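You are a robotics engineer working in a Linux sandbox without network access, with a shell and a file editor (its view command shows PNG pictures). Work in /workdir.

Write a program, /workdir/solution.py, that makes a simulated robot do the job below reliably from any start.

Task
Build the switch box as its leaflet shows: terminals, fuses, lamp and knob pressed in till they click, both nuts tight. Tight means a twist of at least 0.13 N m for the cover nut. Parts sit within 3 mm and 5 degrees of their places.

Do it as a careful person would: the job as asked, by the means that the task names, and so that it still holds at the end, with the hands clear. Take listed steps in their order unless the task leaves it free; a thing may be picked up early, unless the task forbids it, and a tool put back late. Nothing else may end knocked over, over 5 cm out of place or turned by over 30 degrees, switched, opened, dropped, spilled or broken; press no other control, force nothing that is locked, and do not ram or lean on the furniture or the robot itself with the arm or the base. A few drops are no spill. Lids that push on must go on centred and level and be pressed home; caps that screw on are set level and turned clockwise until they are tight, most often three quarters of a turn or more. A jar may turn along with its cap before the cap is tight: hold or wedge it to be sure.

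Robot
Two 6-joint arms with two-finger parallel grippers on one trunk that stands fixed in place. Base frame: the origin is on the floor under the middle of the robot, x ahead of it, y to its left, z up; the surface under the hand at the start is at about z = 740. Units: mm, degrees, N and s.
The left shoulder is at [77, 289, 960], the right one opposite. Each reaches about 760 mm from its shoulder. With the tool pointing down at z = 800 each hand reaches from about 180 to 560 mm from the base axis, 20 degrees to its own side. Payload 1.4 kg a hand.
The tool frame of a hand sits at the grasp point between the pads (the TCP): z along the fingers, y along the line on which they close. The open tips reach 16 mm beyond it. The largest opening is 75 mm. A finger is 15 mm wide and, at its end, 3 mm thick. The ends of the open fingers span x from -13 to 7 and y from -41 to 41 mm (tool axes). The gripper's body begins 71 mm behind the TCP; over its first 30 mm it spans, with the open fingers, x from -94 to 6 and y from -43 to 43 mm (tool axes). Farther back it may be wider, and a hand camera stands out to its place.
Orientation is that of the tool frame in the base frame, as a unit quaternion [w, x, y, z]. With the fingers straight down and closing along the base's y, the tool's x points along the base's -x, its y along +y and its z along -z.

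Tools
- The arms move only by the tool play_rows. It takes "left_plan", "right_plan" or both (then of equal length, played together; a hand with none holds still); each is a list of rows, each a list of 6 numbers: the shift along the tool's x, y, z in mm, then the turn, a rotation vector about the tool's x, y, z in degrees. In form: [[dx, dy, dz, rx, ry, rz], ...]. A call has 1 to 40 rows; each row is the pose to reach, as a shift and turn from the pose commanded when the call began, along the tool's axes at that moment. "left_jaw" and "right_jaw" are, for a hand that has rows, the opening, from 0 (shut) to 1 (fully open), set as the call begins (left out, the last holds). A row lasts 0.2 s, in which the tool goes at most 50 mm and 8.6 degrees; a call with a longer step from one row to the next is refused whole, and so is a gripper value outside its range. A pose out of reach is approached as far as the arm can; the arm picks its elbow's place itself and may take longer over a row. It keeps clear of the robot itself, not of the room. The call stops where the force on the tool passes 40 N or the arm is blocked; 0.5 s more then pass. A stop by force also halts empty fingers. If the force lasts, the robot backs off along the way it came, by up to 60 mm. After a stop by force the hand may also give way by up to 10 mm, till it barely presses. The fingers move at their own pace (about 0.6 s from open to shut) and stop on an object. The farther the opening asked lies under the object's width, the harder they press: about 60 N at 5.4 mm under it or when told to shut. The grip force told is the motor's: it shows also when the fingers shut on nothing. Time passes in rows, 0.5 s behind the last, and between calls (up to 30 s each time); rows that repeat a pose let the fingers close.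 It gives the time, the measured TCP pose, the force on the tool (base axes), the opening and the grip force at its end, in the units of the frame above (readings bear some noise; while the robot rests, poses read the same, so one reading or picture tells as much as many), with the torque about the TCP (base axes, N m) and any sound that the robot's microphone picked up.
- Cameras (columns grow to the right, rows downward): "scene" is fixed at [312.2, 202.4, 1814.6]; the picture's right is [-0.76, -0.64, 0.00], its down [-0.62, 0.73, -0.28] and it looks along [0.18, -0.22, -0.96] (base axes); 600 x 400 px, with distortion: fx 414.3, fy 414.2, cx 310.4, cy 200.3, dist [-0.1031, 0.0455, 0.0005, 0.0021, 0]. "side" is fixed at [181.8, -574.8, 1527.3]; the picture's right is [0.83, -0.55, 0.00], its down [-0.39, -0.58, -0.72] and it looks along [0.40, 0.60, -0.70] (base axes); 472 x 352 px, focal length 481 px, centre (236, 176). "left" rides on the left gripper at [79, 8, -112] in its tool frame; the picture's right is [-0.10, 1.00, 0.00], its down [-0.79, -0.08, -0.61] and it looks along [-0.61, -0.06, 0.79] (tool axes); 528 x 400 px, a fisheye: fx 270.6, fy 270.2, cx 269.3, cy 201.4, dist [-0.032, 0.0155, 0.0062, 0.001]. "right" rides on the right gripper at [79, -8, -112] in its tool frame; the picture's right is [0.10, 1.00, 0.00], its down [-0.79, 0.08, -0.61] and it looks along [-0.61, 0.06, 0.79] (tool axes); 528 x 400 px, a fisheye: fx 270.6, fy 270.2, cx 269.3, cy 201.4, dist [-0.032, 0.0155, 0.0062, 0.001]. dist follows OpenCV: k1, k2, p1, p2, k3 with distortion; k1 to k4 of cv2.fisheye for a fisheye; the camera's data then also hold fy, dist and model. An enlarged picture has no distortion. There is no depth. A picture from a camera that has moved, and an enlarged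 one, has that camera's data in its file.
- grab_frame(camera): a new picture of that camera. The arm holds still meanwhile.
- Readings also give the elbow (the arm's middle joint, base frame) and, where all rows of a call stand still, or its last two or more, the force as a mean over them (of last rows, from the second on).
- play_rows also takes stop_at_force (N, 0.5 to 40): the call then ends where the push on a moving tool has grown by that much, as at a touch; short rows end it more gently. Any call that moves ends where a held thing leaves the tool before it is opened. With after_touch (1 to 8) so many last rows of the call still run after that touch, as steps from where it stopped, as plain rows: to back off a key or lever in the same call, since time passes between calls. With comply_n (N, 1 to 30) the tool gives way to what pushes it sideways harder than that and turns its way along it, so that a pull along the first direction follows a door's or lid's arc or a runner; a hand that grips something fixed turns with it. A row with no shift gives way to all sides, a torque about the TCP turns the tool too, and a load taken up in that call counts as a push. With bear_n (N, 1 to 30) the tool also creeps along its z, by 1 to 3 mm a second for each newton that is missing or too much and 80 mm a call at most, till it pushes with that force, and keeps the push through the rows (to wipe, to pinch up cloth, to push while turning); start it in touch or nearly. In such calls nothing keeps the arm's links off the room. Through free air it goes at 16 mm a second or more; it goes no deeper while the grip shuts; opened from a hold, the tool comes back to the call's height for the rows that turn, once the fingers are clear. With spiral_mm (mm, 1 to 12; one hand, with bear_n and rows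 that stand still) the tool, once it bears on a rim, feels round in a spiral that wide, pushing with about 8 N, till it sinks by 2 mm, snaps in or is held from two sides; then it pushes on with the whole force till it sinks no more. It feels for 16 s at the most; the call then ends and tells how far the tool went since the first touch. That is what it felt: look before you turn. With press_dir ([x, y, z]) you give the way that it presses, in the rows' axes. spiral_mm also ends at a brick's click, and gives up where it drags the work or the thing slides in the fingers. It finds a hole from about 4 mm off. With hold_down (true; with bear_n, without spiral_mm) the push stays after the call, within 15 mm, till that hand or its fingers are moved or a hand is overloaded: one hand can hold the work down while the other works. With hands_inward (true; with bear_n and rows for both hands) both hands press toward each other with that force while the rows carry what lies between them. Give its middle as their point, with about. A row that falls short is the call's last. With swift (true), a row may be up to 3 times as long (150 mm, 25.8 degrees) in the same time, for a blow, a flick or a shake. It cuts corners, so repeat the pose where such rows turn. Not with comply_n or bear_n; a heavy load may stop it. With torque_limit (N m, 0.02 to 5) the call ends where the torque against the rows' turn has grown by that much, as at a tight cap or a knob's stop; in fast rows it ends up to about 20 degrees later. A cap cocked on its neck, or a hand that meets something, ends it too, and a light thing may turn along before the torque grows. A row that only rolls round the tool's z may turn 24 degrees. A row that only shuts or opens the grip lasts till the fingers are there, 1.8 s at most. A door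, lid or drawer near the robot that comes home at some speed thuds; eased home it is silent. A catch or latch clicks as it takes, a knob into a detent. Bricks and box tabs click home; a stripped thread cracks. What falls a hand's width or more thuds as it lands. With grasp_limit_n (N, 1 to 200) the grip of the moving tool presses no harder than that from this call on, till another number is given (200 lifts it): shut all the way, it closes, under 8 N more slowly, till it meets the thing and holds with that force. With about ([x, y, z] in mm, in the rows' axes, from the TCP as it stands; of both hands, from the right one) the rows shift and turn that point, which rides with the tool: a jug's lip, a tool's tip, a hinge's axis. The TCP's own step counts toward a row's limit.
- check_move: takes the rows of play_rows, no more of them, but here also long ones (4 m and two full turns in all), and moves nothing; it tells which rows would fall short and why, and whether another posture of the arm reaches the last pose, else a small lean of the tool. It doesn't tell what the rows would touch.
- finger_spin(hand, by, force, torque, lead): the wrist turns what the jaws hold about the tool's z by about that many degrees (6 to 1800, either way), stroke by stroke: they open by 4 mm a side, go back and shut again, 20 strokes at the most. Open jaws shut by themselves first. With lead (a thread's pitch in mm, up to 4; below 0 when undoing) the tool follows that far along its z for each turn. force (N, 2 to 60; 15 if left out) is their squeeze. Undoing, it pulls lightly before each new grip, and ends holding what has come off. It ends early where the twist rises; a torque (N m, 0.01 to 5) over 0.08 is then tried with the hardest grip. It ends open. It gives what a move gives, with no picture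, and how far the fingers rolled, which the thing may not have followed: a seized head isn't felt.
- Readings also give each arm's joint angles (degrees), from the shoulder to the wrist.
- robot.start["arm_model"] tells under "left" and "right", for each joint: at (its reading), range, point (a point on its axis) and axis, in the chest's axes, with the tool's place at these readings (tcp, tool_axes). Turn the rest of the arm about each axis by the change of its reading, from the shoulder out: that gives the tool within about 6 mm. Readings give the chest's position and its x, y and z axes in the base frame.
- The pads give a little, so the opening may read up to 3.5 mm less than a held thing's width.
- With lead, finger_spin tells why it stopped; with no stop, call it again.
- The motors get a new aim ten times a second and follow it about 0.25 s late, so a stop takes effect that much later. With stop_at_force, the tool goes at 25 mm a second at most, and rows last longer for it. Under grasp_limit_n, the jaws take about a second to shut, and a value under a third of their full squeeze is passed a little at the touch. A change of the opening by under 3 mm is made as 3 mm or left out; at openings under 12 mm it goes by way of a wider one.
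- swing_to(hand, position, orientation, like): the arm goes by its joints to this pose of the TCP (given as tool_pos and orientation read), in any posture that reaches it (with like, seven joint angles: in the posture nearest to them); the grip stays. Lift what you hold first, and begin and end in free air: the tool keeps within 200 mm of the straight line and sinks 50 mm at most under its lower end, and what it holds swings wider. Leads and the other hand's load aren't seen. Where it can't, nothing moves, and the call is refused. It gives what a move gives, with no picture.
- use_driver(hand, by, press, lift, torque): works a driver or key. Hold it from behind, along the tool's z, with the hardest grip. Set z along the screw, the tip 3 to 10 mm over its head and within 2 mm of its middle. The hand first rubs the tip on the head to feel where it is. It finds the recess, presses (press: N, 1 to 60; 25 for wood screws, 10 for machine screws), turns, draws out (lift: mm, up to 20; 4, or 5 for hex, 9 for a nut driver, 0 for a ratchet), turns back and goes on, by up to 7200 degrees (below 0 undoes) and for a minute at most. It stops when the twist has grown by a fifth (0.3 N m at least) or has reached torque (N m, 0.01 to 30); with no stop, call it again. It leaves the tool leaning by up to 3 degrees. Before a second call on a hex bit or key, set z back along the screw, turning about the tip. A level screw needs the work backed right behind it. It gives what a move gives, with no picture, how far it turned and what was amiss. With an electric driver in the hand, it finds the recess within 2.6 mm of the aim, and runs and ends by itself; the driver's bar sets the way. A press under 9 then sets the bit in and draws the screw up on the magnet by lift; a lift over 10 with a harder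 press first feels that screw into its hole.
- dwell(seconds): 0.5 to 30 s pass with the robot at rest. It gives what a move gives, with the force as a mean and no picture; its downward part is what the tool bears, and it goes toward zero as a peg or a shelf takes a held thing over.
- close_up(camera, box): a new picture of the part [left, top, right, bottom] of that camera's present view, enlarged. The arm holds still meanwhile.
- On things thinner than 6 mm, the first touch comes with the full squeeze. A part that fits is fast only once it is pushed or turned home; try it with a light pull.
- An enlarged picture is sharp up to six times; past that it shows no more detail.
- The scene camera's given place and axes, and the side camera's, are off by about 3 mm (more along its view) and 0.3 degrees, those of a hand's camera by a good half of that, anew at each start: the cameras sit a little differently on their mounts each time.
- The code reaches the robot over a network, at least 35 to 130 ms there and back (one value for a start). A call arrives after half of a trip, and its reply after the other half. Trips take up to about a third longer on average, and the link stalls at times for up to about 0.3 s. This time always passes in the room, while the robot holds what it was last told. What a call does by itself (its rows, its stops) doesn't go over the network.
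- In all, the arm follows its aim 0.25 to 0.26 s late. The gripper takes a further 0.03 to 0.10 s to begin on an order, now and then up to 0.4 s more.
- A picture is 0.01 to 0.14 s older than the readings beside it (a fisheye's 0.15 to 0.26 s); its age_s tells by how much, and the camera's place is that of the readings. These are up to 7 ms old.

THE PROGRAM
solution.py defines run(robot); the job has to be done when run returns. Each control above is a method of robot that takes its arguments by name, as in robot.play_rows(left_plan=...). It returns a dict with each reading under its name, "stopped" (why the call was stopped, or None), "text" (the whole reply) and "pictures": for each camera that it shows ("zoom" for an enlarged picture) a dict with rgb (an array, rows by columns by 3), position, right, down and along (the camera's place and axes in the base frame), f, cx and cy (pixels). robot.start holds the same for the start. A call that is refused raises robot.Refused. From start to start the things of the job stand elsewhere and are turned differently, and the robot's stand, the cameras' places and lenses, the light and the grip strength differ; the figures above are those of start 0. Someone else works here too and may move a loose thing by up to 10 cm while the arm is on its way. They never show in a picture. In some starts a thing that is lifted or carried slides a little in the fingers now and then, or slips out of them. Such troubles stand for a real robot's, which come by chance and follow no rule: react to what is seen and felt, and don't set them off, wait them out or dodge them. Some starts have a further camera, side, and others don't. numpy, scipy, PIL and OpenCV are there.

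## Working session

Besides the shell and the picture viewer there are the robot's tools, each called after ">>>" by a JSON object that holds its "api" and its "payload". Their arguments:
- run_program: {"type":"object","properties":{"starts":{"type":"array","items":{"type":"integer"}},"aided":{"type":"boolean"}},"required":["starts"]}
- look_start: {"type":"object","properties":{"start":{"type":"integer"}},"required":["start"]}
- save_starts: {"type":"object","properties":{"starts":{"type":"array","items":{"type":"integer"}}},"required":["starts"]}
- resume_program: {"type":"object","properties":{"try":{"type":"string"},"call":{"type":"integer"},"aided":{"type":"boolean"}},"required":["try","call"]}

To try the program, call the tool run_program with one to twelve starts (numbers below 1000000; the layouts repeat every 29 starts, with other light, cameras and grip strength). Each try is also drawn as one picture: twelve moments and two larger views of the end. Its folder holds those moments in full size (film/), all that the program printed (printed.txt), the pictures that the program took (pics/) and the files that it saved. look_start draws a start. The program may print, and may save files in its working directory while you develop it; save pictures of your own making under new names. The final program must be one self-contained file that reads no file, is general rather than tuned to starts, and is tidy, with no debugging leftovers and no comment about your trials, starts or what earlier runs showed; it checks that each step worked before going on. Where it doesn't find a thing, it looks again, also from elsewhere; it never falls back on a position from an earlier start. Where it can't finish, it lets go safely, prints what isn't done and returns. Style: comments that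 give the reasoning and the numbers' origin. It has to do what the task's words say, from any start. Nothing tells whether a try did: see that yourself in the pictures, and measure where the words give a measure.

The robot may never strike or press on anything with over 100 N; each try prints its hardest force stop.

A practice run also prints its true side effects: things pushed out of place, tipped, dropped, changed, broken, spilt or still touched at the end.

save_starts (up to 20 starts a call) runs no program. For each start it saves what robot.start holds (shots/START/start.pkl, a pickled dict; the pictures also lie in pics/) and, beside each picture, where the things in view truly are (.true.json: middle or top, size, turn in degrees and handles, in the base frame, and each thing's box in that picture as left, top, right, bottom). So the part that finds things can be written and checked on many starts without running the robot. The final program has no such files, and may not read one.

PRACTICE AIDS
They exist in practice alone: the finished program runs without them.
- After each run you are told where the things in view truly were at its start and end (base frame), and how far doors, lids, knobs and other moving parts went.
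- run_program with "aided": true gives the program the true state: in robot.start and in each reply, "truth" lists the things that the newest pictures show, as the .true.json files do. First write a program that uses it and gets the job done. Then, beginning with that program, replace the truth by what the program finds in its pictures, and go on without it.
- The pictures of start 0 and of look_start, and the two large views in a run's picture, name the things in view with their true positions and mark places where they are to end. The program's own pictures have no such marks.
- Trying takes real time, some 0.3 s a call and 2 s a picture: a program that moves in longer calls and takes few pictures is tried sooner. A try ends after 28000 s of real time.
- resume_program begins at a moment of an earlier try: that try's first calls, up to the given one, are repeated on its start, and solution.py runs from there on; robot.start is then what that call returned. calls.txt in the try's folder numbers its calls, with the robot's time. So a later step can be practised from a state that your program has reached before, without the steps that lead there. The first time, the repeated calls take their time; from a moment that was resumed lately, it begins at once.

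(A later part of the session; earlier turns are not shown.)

```bash
cd /workdir; cat lib/things.py
```

```text
from arm import *

# ----------------------------------------------------------------------------------------------------
# The parts and the bench
# ----------------------------------------------------------------------------------------------------

UPRIGHT, ON_SIDE, ON_END, UPSIDE_DOWN = (turn(v) for v in (0 * X, 90 * X, 90 * Y, 180 * X))
BOARD_TOP = 752.0       # the table's height, as the task gives it, and the board's thickness


class Kind:
    """A kind of part: its shape, the ways it lies, those it may be laid down in, and how it can be gripped.

    A grip is the line on which the fingers close, the point between them and the part's width there. The first
    `seating` grips leave the fingers room at the part's seat."""

    def __init__(self, name, shape, lies, rests, grips, seating, likeness, weight=0.0):
        self.name, self.shape, self.weight = name, shape, weight
        self.lies, self.rests = ([shift(-Z * apply(T, shape.corners)[:, 2].min()) @ T for T in ways]
                                 for ways in (lies, rests))
        self.twins = np.array([turn(Z * 360 * k / likeness) for k in range(likeness)])     # turns that don't show
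        self.round = likeness > 2
        self.radius = norm(shape.corners).max()
        self.foot, self.crown = shape.low[2] * Z, np.r_[grips[0][1][:2], shape.high[2]]
        grasps = []
        for (k, (line, point, width)), lean, depth in itertools.product(enumerate(grips), range(0, 360, 5), (1.5, 4, 7, 10)):
            for closing in (line, -line) if line[2] or likeness == 1 else (line,):
                along = rot(line * lean) @ (X if line[2] else -Z)
                G = frame(np.c_[np.cross(closing, along), closing, along], point + (depth - TIP) * along)
                if shape.distance(apply(G, SKIN + SKIN_OPENING * width)).min() > 0:
                    grasps.append((G, width, depth, k < seating))
        self.grasps, self.widths, self.depths, self.seats_by = (np.array(v) for v in zip(*grasps))

    def up(self, T):
        """The direction of the part at T that would be straight up in the lie that it is nearest to."""
        ups = np.vstack([(T @ self.twins)[:, :3, :3] @ lie[2, :3] for lie in (UPRIGHT, *self.lies)])
        return ups[ups[:, 2].argmax()]

    def nearest_twin(self, T, like):
        """The pose that looks the same as T and is turned least from `like`."""
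        if self.round:
            side = inv(T) @ like
            return T @ turn(Z * np.degrees(np.arctan2(side[1, 0] - side[0, 1], side[0, 0] + side[1, 1])))
        return min(T @ self.twins, key=lambda twin: norm(rvec(inv(like) @ twin)))


EVERY_WAY = (ON_SIDE, UPRIGHT, UPSIDE_DOWN, ON_END)
TERMINAL = Kind('terminal', terminal_shape(), EVERY_WAY, (UPRIGHT, ON_SIDE),
                [(X, 3 * Z, 40), (X, 8 * Z, 40), (Y, 4 * Z, 14), (Z, 3 * Z, 22)], 2, 2)
FUSE = Kind('fuse', fuse_shape(), (ON_SIDE, UPSIDE_DOWN, ON_END), (ON_SIDE, ON_END),
            [(X, 5 * Z, 42), (Y, 6 * Z, 18), (Z, 5 * Z, 18)], 2, 2)
GROMMET = Kind('grommet', grommet_shape(), (UPRIGHT, ON_SIDE, UPSIDE_DOWN, ON_END), (UPRIGHT, ON_SIDE),
               [(Y, 4 * Z, 13), (X, 0 * Z, 28), (Z, 0 * Z, 25)], 1, 2)
NUT = Kind('nut', nut_shape(), (UPRIGHT, UPSIDE_DOWN, ON_SIDE), (UPRIGHT, UPSIDE_DOWN, ON_SIDE),
           [(X, 2.5 * Z, 21.4)], 1, 24)
KNOB = Kind('knob', knob_shape(), (UPRIGHT, UPSIDE_DOWN, ON_SIDE), (UPRIGHT, UPSIDE_DOWN, ON_SIDE),
            [(X, 0 * Z, 27.4)], 1, 24)
LAMP = Kind('lamp', lamp_shape(), (UPRIGHT, ON_SIDE), (UPRIGHT,), [(X, 10 * Z, 17.5)], 1, 24)
COVER = Kind('cover', cover_shape(), (UPRIGHT,), (), [(Y, np.array([10, 0, 15.0]), 60)], 1, 1, 2.1)


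class Part:
    """A part and its pose (None while that is unknown). It is `seated` once it has entered its seat."""

    def __init__(self, name, kind, tone, T=None):
        self.name, self.kind, self.tone, self.T = name, kind, tone, T
        self.seated = self.done = False
        self.misses = self.shoves = 0       # how often the fingers have missed it since they last moved it, and shoved it


class Seat:
    """Where a part belongs, in the box's frame, and how it gets there.

    It is lined up `gap` mm over its first touch, which is `entry` mm over the seat, to `within` (see Arm.settle);
    it has least play along `tight`. It then slides freely down to `loose` mm over the seat, and is made fast by a
    'click', by its 'thread' or by a light 'push'."""

    def __init__(self, p, fastening, entry, loose, tight=(X, Y), within=(0.6, 2.5, 1.2, 1.2), gap=4.0):
        self.T, self.fastening, self.entry, self.loose = shift(p), fastening, entry, loose
        self.tight, self.within, self.gap = tight, within, gap


class Bench:
    """Where everything is. The box stands loose on the board, and is in `doubt` by some mm after a touch."""

    def __init__(self, parts, board=None, box=None):
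        self.parts, self.board, self.box, self.doubt = parts, board, box, 0.3
        self.ghosts = []        # kinds and places of parts that were not there when a hand came for them
        self.cover = next(part for part in parts if part.kind is COVER)

    def at(self, x, y, z):
        return self.board @ shift((x, y, z))

    def landmark(self):
        """The shape that tells best where the box is, and its pose."""
        return (COVER.shape, self.cover.T) if self.cover.seated else (BOX, self.box)

    def move_box(self, old, new):
        """Moves the box, with all that is in it, on the level as a landmark has moved."""
        change = shift((new - old)[:3, 3] * [1, 1, 0]) @ turn(Z * rvec(new @ inv(old))[2], old[:3, 3])
        self.box, self.doubt = change @ self.box, 0.3
        for part in self.parts:
            if part.seated:
                part.T = change @ part.T

    def solids(self, but=None):
        """The things that must not be touched and those that had better not be, as shapes with their poses."""
        fixed, loose = [(BOX, self.box), (FIXTURES, self.board)], [(SURROUNDINGS, self.board)]
        for part in self.parts:
            if part is not but and part.T is not None:
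                (fixed if part.seated or part.kind is COVER else loose).append((part.kind.shape, part.T))
        return fixed, loose

    def floor(self, points, but=None):
        """The height of the fixed things under each point."""
        fixed = [(GROUND, self.board)] + self.solids(but)[0]
        return np.max([shape.top(apply(inv(T), points)) + T[2, 3] for shape, T in fixed], axis=0)

    def clearance(self, points, but=None, doubt=0.0):
        """How far points, each in `doubt` by so many mm, keep from the ground, fixed things and loose ones."""
        doubt = doubt + np.zeros(len(points))
        gaps = []
        for group in ([(GROUND, self.board)], *self.solids(but)):
            gap = 25.0
            for shape, T in group:
                local = (points - T[:3, 3]) @ T[:3, :3]
                near = ((local > shape.low - gap) & (local < shape.high + gap)).all(axis=1)
                if near.any():
                    gap = min(gap, (shape.distance(local[near]) - doubt[near]).min())
            gaps.append(gap)
        return gaps

    def gripper_clearance(self, T, openings, but=None):
        """The same for the gripper at T. A degree's error in its lean puts its far ends in doubt."""
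        points = np.vstack([apply(T, SKIN + SKIN_OPENING * opening) for opening in openings])
        low = points[:, 2] < self.box[2, 3] + 110
        return self.clearance(points[low], but, np.tile(0.017 * norm(SKIN - TIP * Z), len(openings))[low])

    def free_spots(self, part, count=12):
        """Places on the board with room to lay a part down, well apart; roomy ones near the robot come first."""
        ring = np.array([(0, 0, 10), *[rot(Z * a) @ (r, 0, 10) for a in range(0, 360, 30) for r in (12, 25)]])
        grid = np.array(list(itertools.product(range(-130, 120, 20), range(-290, 291, 20), [0])))
        points = apply(self.board, (grid[:, None] + ring).reshape(-1, 3))
        room = np.full(len(points), 40.0)
        for shape, T in sum(self.solids(part), []):
            local = apply(inv(T), points)
            near = ((local > shape.low - 40) & (local < shape.high + 40)).all(axis=1)
            room[near] = np.minimum(room[near], shape.distance(local[near]))
        room = room.reshape(len(grid), -1).min(axis=1)
        worth, spots = np.where(room > 10, 100 + room - 0.15 * grid[:, 0], 0), []
        while len(spots) < count and worth.max() > 0:
            spots.append(grid[worth.argmax()])
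            worth[norm(grid - spots[-1]) < 65] = 0
        return [self.at(*spot) for spot in spots]

    def stands(self, kind):
        """The poses in which the board's fixtures hold this kind of part."""
        if kind is FUSE:
            return [self.at(x, y, NEST_TOP + 4) for x, y in NESTS]
        return [self.at(*LAMP_RING, 16)] if kind is LAMP else []

    def free_nests(self, part):
        nests = self.stands(FUSE) if part.kind is FUSE else []
        return [T for T in nests if self.clearance(apply(T, FUSE.shape.skin), part)[2] > 5]


# ----------------------------------------------------------------------------------------------------
# Planning: which hand takes a part how, and where it is laid down to be taken anew
# ----------------------------------------------------------------------------------------------------

LIFT = 55.0             # takes a part's foot from the box's floor over its rim
PICK_ROOM, RELEASE_ROOM = (14.0, 7.0), (14.0, 9.0, 5.0)     # how much wider than a part the fingers come, and leave
SHOVE_OPENING = 12.0    # no part passes between the fingers
LAST_RESORT = 20.0      # a cost above that of any other chain of moves


class Move:
    """A part is taken at `start` and put at `end`.

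    The tool is at `grasp` in the part's frame, and its fingers come `room` mm wider than the part."""

    def __init__(self, arm, part, index, start, end, room, last):
        self.arm, self.part, self.index, self.start, self.end = arm, part, index, start, end
        self.grasp, self.width, self.room, self.last = part.kind.grasps[index], part.kind.widths[index], room, last
        self.nested = part.kind is FUSE and end[2, 2] > 0.9 and not last


def shortfall(value, enough, least):
    """A cost that grows from 0 where a value is `enough` to 1 at its `least`, and bars anything below."""
    return np.where(value < least, np.inf, np.clip((enough - value) / (enough - least), 0, 1) ** 2)


class Place:
    """A place where a part may lie: the `poses` that look alike there, and the `costs` of holding it in them."""

    def __init__(self, poses, costs, rooms, toll):
        self.poses, self.costs, self.rooms, self.toll = poses, costs, rooms, toll
        self.checked = np.zeros(costs.shape[2], bool)       # the grasps whose collisions are in the costs


class Planner:
    """Finds the cheapest chain of moves that takes a part to its seat.

    A move costs 1, and more with little room for the joints or the gripper. Reach is worked out for every
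    place and grasp at once; collisions, which take longer, only for the places that a best chain uses."""

    def __init__(self, bench, arms, part):
        self.bench, self.arms, self.part, self.kind, self.lows = bench, arms, part, part.kind, {}

    def place(self, T, floor, rooms, toll=np.inf, rise=0.0):
        """A place with its costs by arm, pose and grasp, as if nothing but a level floor were in the way."""
        kind, poses = self.kind, T @ self.kind.twins
        tools = poses[:, None] @ kind.grasps
        key = (poses[:, 2] - [0, 0, 0, floor]).round(2).tobytes()
        if key not in self.lows:
            up = tools[..., 2, :3]
            self.lows[key] = (up @ SKIN_HULL.T).min(axis=-1) + tools[..., 2, 3] - floor - np.abs(up[..., 1]) * kind.widths / 2
        open_to = (self.lows[key] > 0) & (tools[..., 2, 2] < -0.35)
        costs = np.full((len(self.arms), *open_to.shape), np.inf, np.float32)
        for cost, arm in zip(costs, self.arms):
            room = arm.room(shift(Z * rise) @ tools[open_to])
            cost[open_to] = 0.8 * shortfall(room, 9, 1.5) + 0.1 * (1 + tools[open_to][:, 2, 2])
        return Place(poses, costs, rooms, toll)

    def crowd_cost(self, place, pose, g):
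        """The cost of the gripper's nearness to other things, with the best of the place's openings."""
        T, width, options = place.poses[pose] @ self.kind.grasps[g], self.kind.widths[g], []
        for k, room in enumerate(place.rooms):
            opening = min(width + room, FULL_OPENING)
            ground, fixed, loose = self.bench.gripper_clearance(T, [opening, width], self.part)
            # To graze a fixed thing is worse than three moves more, and to jostle a loose one is the last resort.
            options.append((0.3 * shortfall(ground, 3, 0.3) + 3 * shortfall(fixed, 5, -3) + 3 * (fixed < 0.3)
                            + 15 * shortfall(loose, 4, -15) + LAST_RESORT * (loose < -2) + 0.3 * k, room))
            if options[0][0] < 0.3:
                break
        return min(options)

    def add_crowding(self, place, wanted):
        """Adds the collisions' costs for each wanted grasp's most promising poses, and bars its others."""
        costs = place.costs
        for g in np.flatnonzero(wanted & ~place.checked & np.isfinite(costs).any(axis=(0, 1))):
            best = np.full(len(self.arms), np.inf)
            for rank, pose in enumerate(np.argsort(costs[:, :, g].min(axis=0))):
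                if rank < 30 and (costs[:, pose, g] < best - 0.03).any():
                    costs[:, pose, g] += self.crowd_cost(place, pose, g)[0]
                    best = np.minimum(best, costs[:, pose, g])
                else:
                    costs[:, pose, g] = np.inf
        place.checked |= wanted

    def stops(self):
        """The poses in which the part can be laid down on the way, each with a toll for how shaky it is."""
        yaws = [turn(Z * a) for a in range(0, 360, 30)]
        stops = [(T, 0.2) for T in self.bench.free_nests(self.part)]
        for spot, rest in itertools.product(self.bench.free_spots(self.part), self.kind.rests):
            level = abs(rest[2, 2]) > 0.9
            stops += [(spot @ yaw @ rest, 0.1 if rest[2, 3] < 15 else 0.6)
                      for yaw in (yaws if not level else yaws[:1] if self.kind.round else yaws[:6])]
        return stops

    def goal(self, seat):
        """The seat as a place. Upright fingers press best, and a nut needs long strokes."""
        kind, T = self.kind, self.bench.box @ seat.T
        place = self.place(T, self.bench.box[2, 3], RELEASE_ROOM[-1:], rise=seat.entry)
        place.costs += np.where(kind.seats_by, 0.5 * (1 + kind.grasps[:, 2, 2]), np.inf)
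        for cost, arm in zip(place.costs, self.arms) if seat.fastening == 'thread' else ():
            start, span = strokes(arm, T, kind.grasps)
            middles = shift(Z * seat.entry) @ T @ np.array([turn(Z * yaw) for yaw in start - span / 2]) @ kind.grasps
            cost += shortfall(span, 200, 60) + shortfall(arm.room(middles), 9, 1.5)
        return place

    def plan(self, seat, avoid):
        """The cost and the chain of moves to the seat, if any. Holds (arm, grasp) to `avoid` are those that have failed."""
        kind, top = self.kind, self.bench.box[2, 3]
        fees = np.tile(1 + 0.25 * shortfall(kind.depths, 9, 0), (len(self.arms), 1))
        for arm, g in avoid:
            fees[self.arms.index(arm)] += 0.6 * self.like(g) * (kind.widths == kind.widths[g])
        places = [self.place(self.part.T, top - BOARD, PICK_ROOM), self.goal(seat)]
        cost, chain = self.search(places, fees.ravel())
        if cost > 2.3:          # two moves cost at least that
            places += [self.place(T, top, PICK_ROOM[:1], toll) for T, toll in self.stops()]
            cost, chain = self.search(places, fees.ravel())
        return cost, [self.move(places[a], hold, places[b], b == 1) for a, hold, b in chain]

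    def like(self, g):
        """Which grasps come from about the same side as this one."""
        return norm(self.kind.grasps[:, :3, 2] - self.kind.grasps[g, :3, 2]) < 0.2

    def search(self, places, fees):
        """The cheapest chain whose collisions have all been looked into, and its cost."""
        table = np.array([place.costs.min(axis=1).ravel() for place in places])
        while True:
            cost, chain = self.cheapest(table, fees, np.array([place.toll for place in places]))
            used = [(p, hold % len(self.kind.grasps)) for a, hold, b in chain for p in (a, b)]
            if all(places[p].checked[g] for p, g in used):
                return cost, chain
            for p, g in used:
                if not places[p].checked[g]:
                    self.add_crowding(places[p], self.like(g))
                    table[p] = places[p].costs.min(axis=1).ravel()

    @staticmethod
    def cheapest(table, fees, tolls):
        """Links (place, hold, place) from place 0 to place 1, given each place's cost for each hold."""
        holds, stages, best = table[0] + fees, [], (np.inf, [])
        for length in range(1, 6):
            ends = holds + table[1]
            if ends.min() < best[0]:
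                chain, hold, place = [], ends.argmin(), 1
                for came_from, brought_by in reversed(stages):
                    chain.insert(0, (came_from[hold], hold, place))
                    place = came_from[hold]
                    hold = brought_by[place]
                best = ends.min(), [(0, hold, place)] + chain
            if best[0] < length + 1.1:
                break
            laid = table + holds.astype(np.float32)
            taken = table + (laid.min(axis=1) + tolls).astype(np.float32)[:, None]
            stages.append((taken.argmin(axis=0), laid.argmin(axis=1)))
            holds = taken.min(axis=0) + fees
        return best

    def move(self, source, hold, goal, last):
        side, g = divmod(hold, len(self.kind.grasps))
        start, end = (place.costs[side, :, g].argmin() for place in (source, goal))
        room = self.crowd_cost(source, start, g)[1]
        move = Move(self.arms[side], self.part, g, source.poses[start], goal.poses[end], room, last)
        move.costs = (source.costs[side, :, g].min(), goal.costs[side, :, g].min())
        return move


def best_shove(bench, arms, part):
    """How to shove a part that is hard to get at into the open and toward the robot.

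    Returns the arm and the tool's first and last pose, or None."""
    shape, middle = part.kind.shape, part.T[:3, 3]
    skin, fingers = apply(part.T, shape.skin), SKIN + SKIN_OPENING * SHOVE_OPENING
    least = np.minimum(bench.clearance(skin, part), 4) - 1.5
    bases, ways = np.array([BASE[arm.hand] for arm in arms]), []
    for way in (rot(Z * heading) @ X for heading in range(0, 360, 15)):
        for length in range(10, 91, 10):
            gaps = bench.clearance(skin + way * length, part)
            # The part has to slide on as it lies, and not tumble off the board.
            if (gaps < least).any() or gaps[0] > least[0] + 3:
                break
            nearer = norm(middle - bases).min() - norm(middle + way * length - bases).min()
            ways += [(min(nearer, 55) + min(gaps[1:]) + 0.1 * length, length, way)] if length >= 30 else []
    for _, length, way in sorted(ways, key=lambda option: -option[0])[:30]:
        options = []
        for arm, lean, yaw in itertools.product(arms, (15, 30, 38, 45), range(-90, 91, 30)):
            out = np.degrees(np.arctan2(*(middle - BASE[arm.hand])[1::-1]))
            R = pointing((0, 0, 0), out, lean) @ turn(Z * yaw)
            low = apply(R, fingers)[:, 2].min()
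            T = shift(np.r_[middle[:2], max(skin[:, 2].min() + 4, middle[2] - 4) - low] - apply(R, TIP * Z) * [1, 1, 0]) @ R
            for back in range(16, 61, 4) if arm.room(T) > 1.5 else ():
                start, end = shift(-way * back) @ T, shift(way * (length - back + 8)) @ T
                if shape.distance(apply(inv(part.T) @ start, fingers)).min() > 5:
                    gaps = np.min([bench.gripper_clearance(between(start, end, share), [SHOVE_OPENING], part)
                                   for share in np.linspace(0, 1, 5)], axis=0)
                    # Fingers that go abreast keep the part from turning aside.
                    options.append((shortfall(min(arm.room(start), arm.room(end)), 9, 1.5) + shortfall(min(gaps), 5, 0.5)
                                    + abs(R[:3, 1] @ way), arm, start, end))
                    break
        best = min(options, key=lambda option: option[0], default=[np.inf])
        if best[0] < np.inf:
            return best[1:]
    return None


def strokes(arm, seat, grasps):
    """For each grasp of a nut on its stud, the longest clockwise stroke that the arm can follow: start, degrees."""
    yaws = np.arange(180, -180, -6)
    T = (seat @ np.array([turn(Z * yaw) for yaw in yaws]))[:, None] @ grasps
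    follows = arm.room(T) > 4
    run, longest, last = np.zeros((3, len(grasps)))
    for k in range(2 * len(yaws)):
        run = (run + 1) * follows[k % len(yaws)]
        last, longest = np.where(run > longest, k, last), np.maximum(run, longest)
    return 180 - 6 * (last - longest + 1), 6 * (longest - 1)
```

```bash
cd /workdir; cat lib/finding.py lib/geometry.py lib/head.txt; cat tmp/raw.py tmp/ov.sh tmp/tr.sh; ls runs | tail -12
```

```text
from things import *

# ----------------------------------------------------------------------------------------------------
# Finding the things
# ----------------------------------------------------------------------------------------------------

# Colours are taken as logarithms against the board's, which takes out the light. Hues: red and blue over green.
# A shaded face is lit by the wood round it, so each hue is taken as the way from two thirds of it to the whole.
HUES = {'wood': (0, 0), 'plain': (-0.19, 0.18), 'blue': (-0.54, 0.61), 'green': (-0.73, -0.34),
        'brass': (-0.02, -0.45), 'red': (1.08, -0.07)}
TABLE_COLOUR = np.array([0.25, 0.27, 0.18])
# Plain things differ in their level of green: black is -0.3 (0.1 where it gleams), a grey terminal 0.4, a fuse 0.77.
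BLACK_BELOW, DARK_BELOW, PALE_ABOVE, FUSE_ABOVE = -0.55, 0.22, -0.15, 0.58


def outlines(view, shape, T, tone=None):
    """The outlines of a shape's solids in a view; with a tone, of those that have it (pale, if not painted)."""
    return [cv2.convexHull(view.project(apply(T, hull)).astype(np.float32))[:, 0]
            for k, hull in enumerate(shape.hulls) if tone in (None, shape.tones.get(k, 'pale'))]


def fill(image, polygons, value, rim=0):
    for polygon in polygons:
        polygon = np.int32(np.clip(polygon, -1e4, 1e4) * 16)
        cv2.fillConvexPoly(image, polygon, value, shift=4)
        if rim:
            cv2.polylines(image, [polygon], True, value, 2 * rim, shift=4)
    return image


def on_level(view, uv, z):
    """The point at the height z that shows at a pixel."""
    ray = view.rays(uv)[0]
    return view.T[:3, 3] + ray * (z - view.T[2, 3]) / min(ray[2], -0.01)


def along_sight(view, T, z):
    """T, shifted along the line of sight till its origin is at the height z."""
    return frame(T[:3, :3], on_level(view, view.project(T[:3, 3]), z))


def level_spread(T, aside, up, tilt, yaw):
    """The covariance of the pose T from its deviations in the room's axes."""
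    return spread_in(frame(T[:3, :3].T), (aside, aside, up, tilt, tilt, yaw))


def locate(view, shape, T, reach, rise=0.05):
    """The best fit of a large thing that stands level, within `reach` mm of T and turned any way."""
    pixels, best = reach * view.f / norm(T[:3, 3] - view.T[:3, 3]), None
    for yaw in sorted(range(-87, 91, 3), key=abs):
        for S in search(view, shape, T @ turn(Z * yaw), pixels, count=2):
            start = along_sight(view, frame(T[:3, :3] @ rot(Z * yaw), S[:3, 3]), T[2, 3])
            fit = Fit([view], shape, start, (8, 8, rise, 0.02, 0.02, 3), (12, 8, 6, 4, 2.5, 1.5, 1.2))
            best = fit if best is None or fit.found * fit.count > best.found * best.count else best
        if best.found > 0.6:
            break
    return best


class Finder:
    """Finds loose parts in one view: by colour, then by outline in every way that they may lie, then by edges."""

    def __init__(self, view, bench, parts):
        self.view, self.bench, self.parts, self.sightings = view, bench, list(parts), {}
        view.screens += [(BOX, bench.box, 0.5), (FIXTURES, bench.board, -1.0)]
        log = np.log(cv2.GaussianBlur(view.rgb.astype(np.float32), (0, 0), 1.2) + 10)
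        uv = view.grid(30)
        ground = np.array([on_level(view, p, bench.board[2, 3]) for p in uv])
        off_board = (np.abs(apply(inv(bench.board), ground)[:, :2]) > BOARD_HALF).any(axis=1)
        wood = log[uv[:, 1].astype(int), uv[:, 0].astype(int)] - np.outer(off_board, TABLE_COLOUR)
        log -= np.median(wood[view.unscreened(ground) | (np.arange(len(uv)) == 0)], axis=0).astype(np.float32)
        self.level = log[..., 1]
        far = np.array([np.minimum(*((log[..., 0] - self.level - share * red) ** 2
                                     + (log[..., 2] - self.level - share * blue) ** 2 for share in (0.67, 1)))
                        for red, blue in HUES.values()])
        like = np.exp((far.min(axis=0) - far) / 0.008)
        like = dict(zip(HUES, like / like.sum(axis=0)))
        # The board's sheen is half plain, so the less plain a pixel is, the darker it has to be to count as dark.
        plain = np.minimum((log[..., 2] - log[..., 0]) / np.ptp(HUES['plain']), 1)
        like['dark'] = np.maximum(like['plain'] * (self.level < DARK_BELOW - 0.8 * (1 - plain)), self.level < BLACK_BELOW)
        like['pale'] = like['plain'] * np.clip(0.5 + 2 * (self.level - PALE_ABOVE), 0.3, 1)
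        # A pixel votes for a tone (1) or against it (-1); where a known thing has that tone, it says nothing.
        self.votes = {tone: (2 * share - 1) * view.rgb.any(axis=2) for tone, share in like.items()}
        for shape, T, _ in view.screens:
            if shape is not FIXTURES:
                self.strike_out(shape, T)
        for part in bench.parts:
            if part.T is not None and part not in parts:
                self.strike_out(part.kind.shape, part.T)

    def strike_out(self, shape, T):
        """Small parts may still be found on the box and the cover, where those have another tone."""
        if (apply(inv(self.view.T) @ T, shape.corners)[:, 2] > 1).any():
            for tone, votes in self.votes.items():
                fill(votes, outlines(self.view, shape, T, tone if shape in (BOX, COVER.shape) else None), 0, rim=3)

    def find(self, ghosts=()):
        """Gives the parts their poses, the surest first."""
        while self.parts:
            blobs = {tone: self.blobs(tone) for tone in {part.tone for part in self.parts}}
            options = [(*self.sighting(part, blob), part) for part in self.parts for blob in blobs[part.tone]]
            options = [(worth, score, T, part) for worth, score, T, part in options
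                       if score > 0.45 and self.vacant(part, T[:3, 3], ghosts)]
            if not options:
                break
            worth, score, T, part = max(options, key=lambda option: 0.5 * option[0] + option[1])
            trace('found', part.name, worth, score, np.r_[T[:3, 3], T[2, :3]], np.sort([o[1] for o in options if o[3] is part])[-3:])
            part.T = T
            self.strike_out(part.kind.shape, T)
            self.parts.remove(part)

    def vacant(self, part, spot, ghosts):
        """A part lies neither where another does, nor where its kind has proved a ghost, nor behind the board."""
        taken = [other.T[:3, 3] for other in self.bench.parts if other.T is not None]
        taken += [place for kind, place in ghosts if kind is part.kind]
        return all(norm(spot - place) > 9 for place in taken) and apply(inv(self.bench.board), spot)[0] < BOARD_HALF[0] + 35

    def blobs(self, tone):
        """Boxes round the patches of a tone: left, top, width, height and their area."""
        mask = cv2.morphologyEx(np.uint8(self.votes[tone] > 0.2), cv2.MORPH_OPEN, np.ones((7, 7)))
        return [tuple(blob) for blob in cv2.connectedComponentsWithStats(mask)[2][1:] if blob[4] > 150]

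    def sighting(self, part, blob):
        """The pose in which the part explains a blob best: how much speaks for it, how well (0 to 1) it fits, the pose."""
        key = part.kind, part.tone, blob
        if key not in self.sightings:
            self.sightings[key] = max(self.candidates(part, blob), key=lambda option: option[0], default=(0, 0, None))
        return self.sightings[key]

    def ways(self, part, spot):
        """Groups of like poses that a part may have at a spot, with a toll for an unlikely lie, and if they lean."""
        kind, board = part.kind, self.bench.board
        local = apply(inv(board), spot)
        leans = [np.eye(4)] + [turn(np.cross(Z, board[:3, k]) * np.sign(local[k]) * degrees)
                               for k in (0, 1) for degrees in (17, 33) if abs(abs(local[k]) - BOARD_HALF[k] - 5) < 22]
        for (k, lie), lean in itertools.product(enumerate(kind.lies), leans):
            yaws = np.arange(0, 360 // (len(kind.twins) if abs(lie[2, 2]) > 0.9 else 1), 15)
            for some in np.split(yaws, 4 if len(yaws) == 24 else 1):
                yield 0.02 * k, lean is not leans[0], [shift(spot) @ lean @ turn(Z * yaw) @ lie for yaw in some]
        for T in self.bench.stands(kind):
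            if norm((T[:3, 3] - spot)[:2] / [2, 1]) < 15:
                yield -0.15, False, [T @ turn(Z * yaw) for yaw in (-8, 0, 8)]

    def rested(self, part, T):
        """T, shifted along the line of sight till the part rests on what is under it. A slight tilt is dropped."""
        up = part.kind.up(T)
        level = angle(up, Z) < 6
        if level:
            T = frame(rot(np.degrees(np.cross(up, Z))) @ T[:3, :3], T[:3, 3])
        for _ in range(3):
            skin = apply(T, part.kind.shape.skin)
            floor = self.bench.floor(T[None, :3, 3] if level else skin, part)
            T = along_sight(self.view, T, T[2, 3] + np.percentile(floor - skin[:, 2], 100 if level else 97))
        return T

    def unpropped(self, part, T):
        """Whether a part is tilted without bearing on two levels. It may still lean on a neighbour, but seldom does."""
        skin = apply(T, part.kind.shape.skin)
        floor = self.bench.floor(skin, part)
        return angle(part.kind.up(T), Z) > 3 and np.ptp(floor[skin[:, 2] - floor < (skin[:, 2] - floor).min() + 4.5]) < 5

    def candidates(self, part, blob):
        view, shape = self.view, part.kind.shape
        middle, z = np.add(blob[:2], np.divide(blob[2:4], 2)), self.bench.board[2, 3]
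        z = self.bench.floor(on_level(view, middle, z + 10)[None], part)[0]
        spot = on_level(view, middle, z + 10) - 10 * Z
        scale = view.f / max(apply(inv(view.T), spot)[2], 1)       # pixels a mm; the outlines are matched at one a mm
        area = blob[4] / scale ** 2
        if not 60 < area < 3500:
            return
        radius = int(1.3 * part.kind.radius) + 4
        size = (np.divide(blob[2:4], scale) + 2 * radius).astype(int)
        corner = middle - size * scale / 2

        def cut(image):
            warp = np.c_[np.eye(2) * scale, corner]
            return cv2.warpAffine(cv2.blur(image, (round(scale),) * 2), warp, size.tolist(), flags=cv2.WARP_INVERSE_MAP | 1)

        def outline(T, origin, extent):
            return fill(np.zeros(extent[::-1], np.float32), [(p - origin) / scale for p in outlines(view, shape, T)], 1)

        def match(T):
            template = outline(T, view.project(T[:3, 3]) - radius * scale, (2 * radius,) * 2)
            _, gain, _, at = cv2.minMaxLoc(cv2.matchTemplate(votes, template, cv2.TM_CCORR))
            return gain, frame(T[:3, :3], on_level(view, corner + np.add(at, radius) * scale, T[2, 3]))
        votes = np.max([cut(self.votes[tone]) for tone in {part.tone, *shape.tones.values()}], axis=0)
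        matches = [(*max(map(match, poses), key=lambda m: m[0]), toll, leans) for toll, leans, poses in self.ways(part, spot)]
        matches.sort(key=lambda m: -m[0] * (1 - 2 * m[2]))
        matches = matches[:10] + [(gain, T, toll, True) for gain, T, toll, leans in matches[:2] if toll >= 0 and not leans]
        blurs = np.array([2, 1.3, 0.8, 0.6]) * scale ** 0.8 + 0.4
        for gain, T, toll, leans in matches:
            if gain > max(0.7 * matches[0][0], 0.4 * min(area, 400)):
                tilt = 9 if leans else 0.1
                T = self.rested(part, Fit([view], shape, T, level_spread(T, 3, 0.5, tilt, 10), blurs).T)
                fit = Fit([view], shape, T, level_spread(T, 1, 0.1, 0.1, 3), blurs[-2:])
                inside = outline(fit.T, corner, size) > 0
                filled = votes[inside].sum() / max(inside.sum(), min(area, 1.3 * inside.sum()), 1)
                score = fit.found * (0.5 + 0.5 * filled) + 0.15 * filled
                if part.tone == 'pale' and inside.any():
                    light = np.percentile(cut(self.level)[inside], 70)
                    score -= np.clip((FUSE_ABOVE - light) * (1 if part.kind is FUSE else -1), 0, 0.15)
                worth = fit.evidence(view, 1.6 * scale) / (4 * part.kind.radius) + 0.5 * filled - toll
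                worth -= 0.15 * self.unpropped(part, fit.T)
                trace('  cand', part.name, fit.T[:3, 3], fit.T[2, :3], gain, toll, self.unpropped(part, fit.T), fit.found, filled, score, worth)
                yield worth, score, fit.T
import functools
import heapq
import itertools

import cv2
import numpy as np
from scipy.spatial import ConvexHull, cKDTree
from scipy.spatial.transform import Rotation
from tracing import trace, checkpoint

# ----------------------------------------------------------------------------------------------------
# Geometry. Poses are 4 x 4 matrices, lengths are in mm and angles in degrees.
# ----------------------------------------------------------------------------------------------------

X, Y, Z = np.eye(3)


def rot(vector):
    """The rotation matrix of a rotation vector."""
    return cv2.Rodrigues(np.radians(np.asarray(vector, float)))[0]


def rvec(R):
    return Rotation.from_matrix(R[:3, :3]).as_rotvec(degrees=True)


def frame(R=np.eye(3), p=(0, 0, 0)):
    T = np.eye(4)
    T[:3, :3], T[:3, 3] = R, p
    return T


def shift(p):
    return frame(p=p)


def turn(vector, about=(0, 0, 0)):
    R = rot(vector)
    return frame(R, about - R @ about)


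def inv(T):
    return frame(T[:3, :3].T, -T[:3, :3].T @ T[:3, 3])


def apply(T, points):
    return np.asarray(points, float) @ T[:3, :3].T + T[:3, 3]


def twist(v):
    """A pose from a shift and a rotation vector."""
    return frame(rot(v[3:]), v[:3])


def untwist(T):
    return np.r_[T[:3, 3], rvec(T)]


def norm(v):
    return np.linalg.norm(v, axis=-1)


def unit(v):
    v = np.asarray(v, float)
    return v / np.maximum(norm(v), 1e-9)[..., None]


def angle(a, b):
    return np.degrees(np.arccos(np.clip(unit(a) @ unit(b), -1, 1)))


def between(A, B, share):
    return frame(A[:3, :3] @ rot(share * rvec(inv(A) @ B)), A[:3, 3] + share * (B - A)[:3, 3])


def rectangle(x0, x1, y0, y1, cut=0.0):
    """The outline of a rectangle, its corners cut off by `cut`."""
    if not cut:
        return [(x0, y0), (x1, y0), (x1, y1), (x0, y1)]
    return [(x0 + cut, y0), (x1 - cut, y0), (x1, y0 + cut), (x1, y1 - cut),
            (x1 - cut, y1), (x0 + cut, y1), (x0, y1 - cut), (x0, y0 + cut)]


# ----------------------------------------------------------------------------------------------------
# Kinematics, with the link lengths of robot.start["arm_model"]. The joints are taken as azimuth,
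# shoulder, elbow, wrist pitch, wrist yaw and roll, with the same signs for both arms.
# ----------------------------------------------------------------------------------------------------

SIDE = {'left': 1, 'right': -1}
BASE = {hand: np.array([60.0, 300.0 * side, 960.0]) for hand, side in SIDE.items()}
SHOULDER_OUT, UPPER_ARM, FOREARM, WRIST = 20.0, 264.0, np.array([245.0, 0.0, 60.0]), 74.0
TCP = np.array([44.0, 0.0, 166.3])             # from the wrist's middle, in the tool's axes
DOWN = np.diag([-1.0, 1.0, -1.0])              # the tool's axes with the fingers straight down
# The arm model's ranges, cut to the room ahead. The arm is straight at an elbow of 14 and stops following at 27.
JOINT_LOW = np.array([-100, -60, 27, -88, -88, -118.0])
JOINT_HIGH = np.array([100, 110, 158, 88, 88, 118.0])


def chain(hand, q):
    """The tool's pose, and a point on each joint's axis with that axis."""
    R = rot(Z * q[0])
    points, axes = [BASE[hand]], [Z]
    for link, bend in ((X * SHOULDER_OUT, q[1]), (Z * UPPER_ARM, q[2] - 90), (FOREARM, q[3] - 90)):
        points.append(points[-1] + R @ link)
        axes.append(R[:, 1])
        R = R @ rot(Y * bend)
    points += [points[-1] - R[:, 2] * WRIST] * 2
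    axes.append(R[:, 0])
    R = R @ rot(X * q[4])
    axes.append(R[:, 2])
    R = R @ rot(Z * q[5]) @ DOWN
    return frame(R, points[-1] + R @ TCP), np.array(points), np.array(axes)


def fk(hand, q):
    return chain(hand, q)[0]


def jacobian(hand, q, point=(0, 0, 0)):
    """Shift of a point of the tool and turn of the tool, in the base's axes, for a degree of each joint."""
    T, points, axes = chain(hand, q)
    return np.vstack([np.radians(np.cross(axes, apply(T, point) - points)).T, axes.T])


def ik(hand, T):
    """The joints for one tool pose or an array of them. Out of reach, the elbow comes out straight."""
    R = T[..., :3, :3]
    wrist = T[..., :3, 3] - R @ TCP - BASE[hand]
    azimuth = np.arctan2(wrist[..., 1], wrist[..., 0])
    c, s = np.cos(azimuth)[..., None], np.sin(azimuth)[..., None]
    R = R @ DOWN
    out, across = c * R[..., 0, :] + s * R[..., 1, :], c * R[..., 1, :] - s * R[..., 0, :]
    pitch = np.arctan2(out[..., 2], R[..., 2, 2])
    x = norm(wrist[..., :2]) - SHOULDER_OUT + WRIST * np.sin(pitch)
    z = wrist[..., 2] + WRIST * np.cos(pitch)
    fore = norm(FOREARM)
    bend = np.arccos(np.clip((x * x + z * z - UPPER_ARM ** 2 - fore ** 2) / (2 * UPPER_ARM * fore), -1, 1))
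    shoulder = np.arctan2(x, z) - np.arctan2(fore * np.sin(bend), UPPER_ARM + fore * np.cos(bend))
    elbow = bend + np.arctan2(FOREARM[2], FOREARM[0])
    yaw, roll = np.arcsin(np.clip(-across[..., 2], -1, 1)), np.arctan2(across[..., 0], across[..., 1])
    return np.degrees(np.stack([azimuth, shoulder, elbow, np.pi + pitch - shoulder - elbow, yaw, roll], axis=-1))


def joint_room(q):
    """How far the nearest joint is from its limit. Near straight, the elbow's degrees are worth less."""
    return np.minimum((q - JOINT_LOW) * [1, 1, 0.3, 1, 1, 1], JOINT_HIGH - q).min(axis=-1)


def pointing(p, yaw=0.0, lean=0.0):
    """A tool pose: fingers down, then leaning away from the robot and turned about the vertical."""
    return frame(rot(Z * yaw) @ rot(-Y * lean) @ DOWN, p)


def weight_torques(hand, q):
    """Rough torques (N m) of the links' weights on the joints; only their pattern matters."""
    T, points, axes = chain(hand, q)
    masses = np.array([0, 1.2, 1.0, 0.45, 0.4, 0.7])
    middles = np.vstack([(points[:5] + points[1:]) / 2, points[5] + T[:3, 2] * 75])
    return np.array([np.cross(masses[j:] @ (middles[j:] - points[j]), -Z * 9.81e-3) @ axes[j] for j in range(6)])


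def adjoint(T):
    """Takes a twist in the frame T into the frame that T is given in."""
    R = T[:3, :3]
    return np.block([[R, np.radians(np.cross(T[:3, 3], R.T)).T], [np.zeros((3, 3)), R]])


def spread_in(T, deviations):
    """The covariance, in a part's frame, of a twist with these deviations in the frame T (given in the part's)."""
    return adjoint(T) @ np.diag(np.square(deviations)) @ adjoint(T).T
"""Builds the switch box as its leaflet shows, with two soft arms and their cameras.

The parts are found by their colours and edges in the scene camera's picture. The readings of the arms are
some millimetres and degrees off, so each hand learns where it truly is from pictures of the box. A planner
picks the hand and grasp for each part, and lays the part down to take it anew where one grasp won't do.
Each part is lined up by sight, pressed or screwed home, and looked at before the next one is fetched.
"""
import sys;sys.path.insert(0,'/workdir/lib')
from devtools import *
# raw.py RUN size overlay ids...: crops round the fitted item
run=glob.glob(f'/workdir/runs/{sys.argv[1]}*')[0];S=int(sys.argv[2]);ov=int(sys.argv[3]);ims=[]
import things
for n in sys.argv[4:]:
    w,v,items=load_dbg(f'{run}/dbg/{int(n):03d}.pkl');nm,T=items[0];sh=getattr(things,nm) if nm.isupper() else getattr(things,nm.upper()).shape
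    uv=v.project(apply(T,sh.corners));c=(uv.min(0)+uv.max(0))/2;h=np.ptp(uv,axis=0).max()/2*1.2;k=S/2/h
    v2=View(dict(rgb=cv2.warpAffine(v.rgb,np.array([[k,0,S/2-k*c[0]],[0,k,S/2-k*c[1]]]),(S,S),flags=cv2.INTER_CUBIC),f=v.f*k,cx=(v.centre[0]-c[0])*k+S/2+.5,cy=(v.centre[1]-c[1])*k+S/2+.5),v.T,v.screens)
    v2.rgb=(255*(v2.rgb/255.)**.6).astype(np.uint8)
    ims.append(draw(v2,[(sh,T)] if ov else []))
sheet(ims,min(len(ims),1400//S))
grep -e PLAN -e TROUBLE -e INSPECT -e SURVEY -e CKPT -e HAND-F -e tighten /workdir/runs/$1*/trace.txt | cut -c1-${2:-230}
awk -F'[][ ]' -v a=$2 -v b=$3 '$2>=a && $2<=b' /workdir/runs/$1*/trace.txt | grep -v -e ' cand ' -e '] found ' -e '  lead' | sed 's/; the commanded pose.*//; s/  */ /g; s/\[ /[/g' | cut -c1-${4:-210}
024_start5
025_start5
026_start5
027_start38
028_start38
029_start0
029_start38
030_start56
031_start56
032_start56
033_start56
034_start85
```

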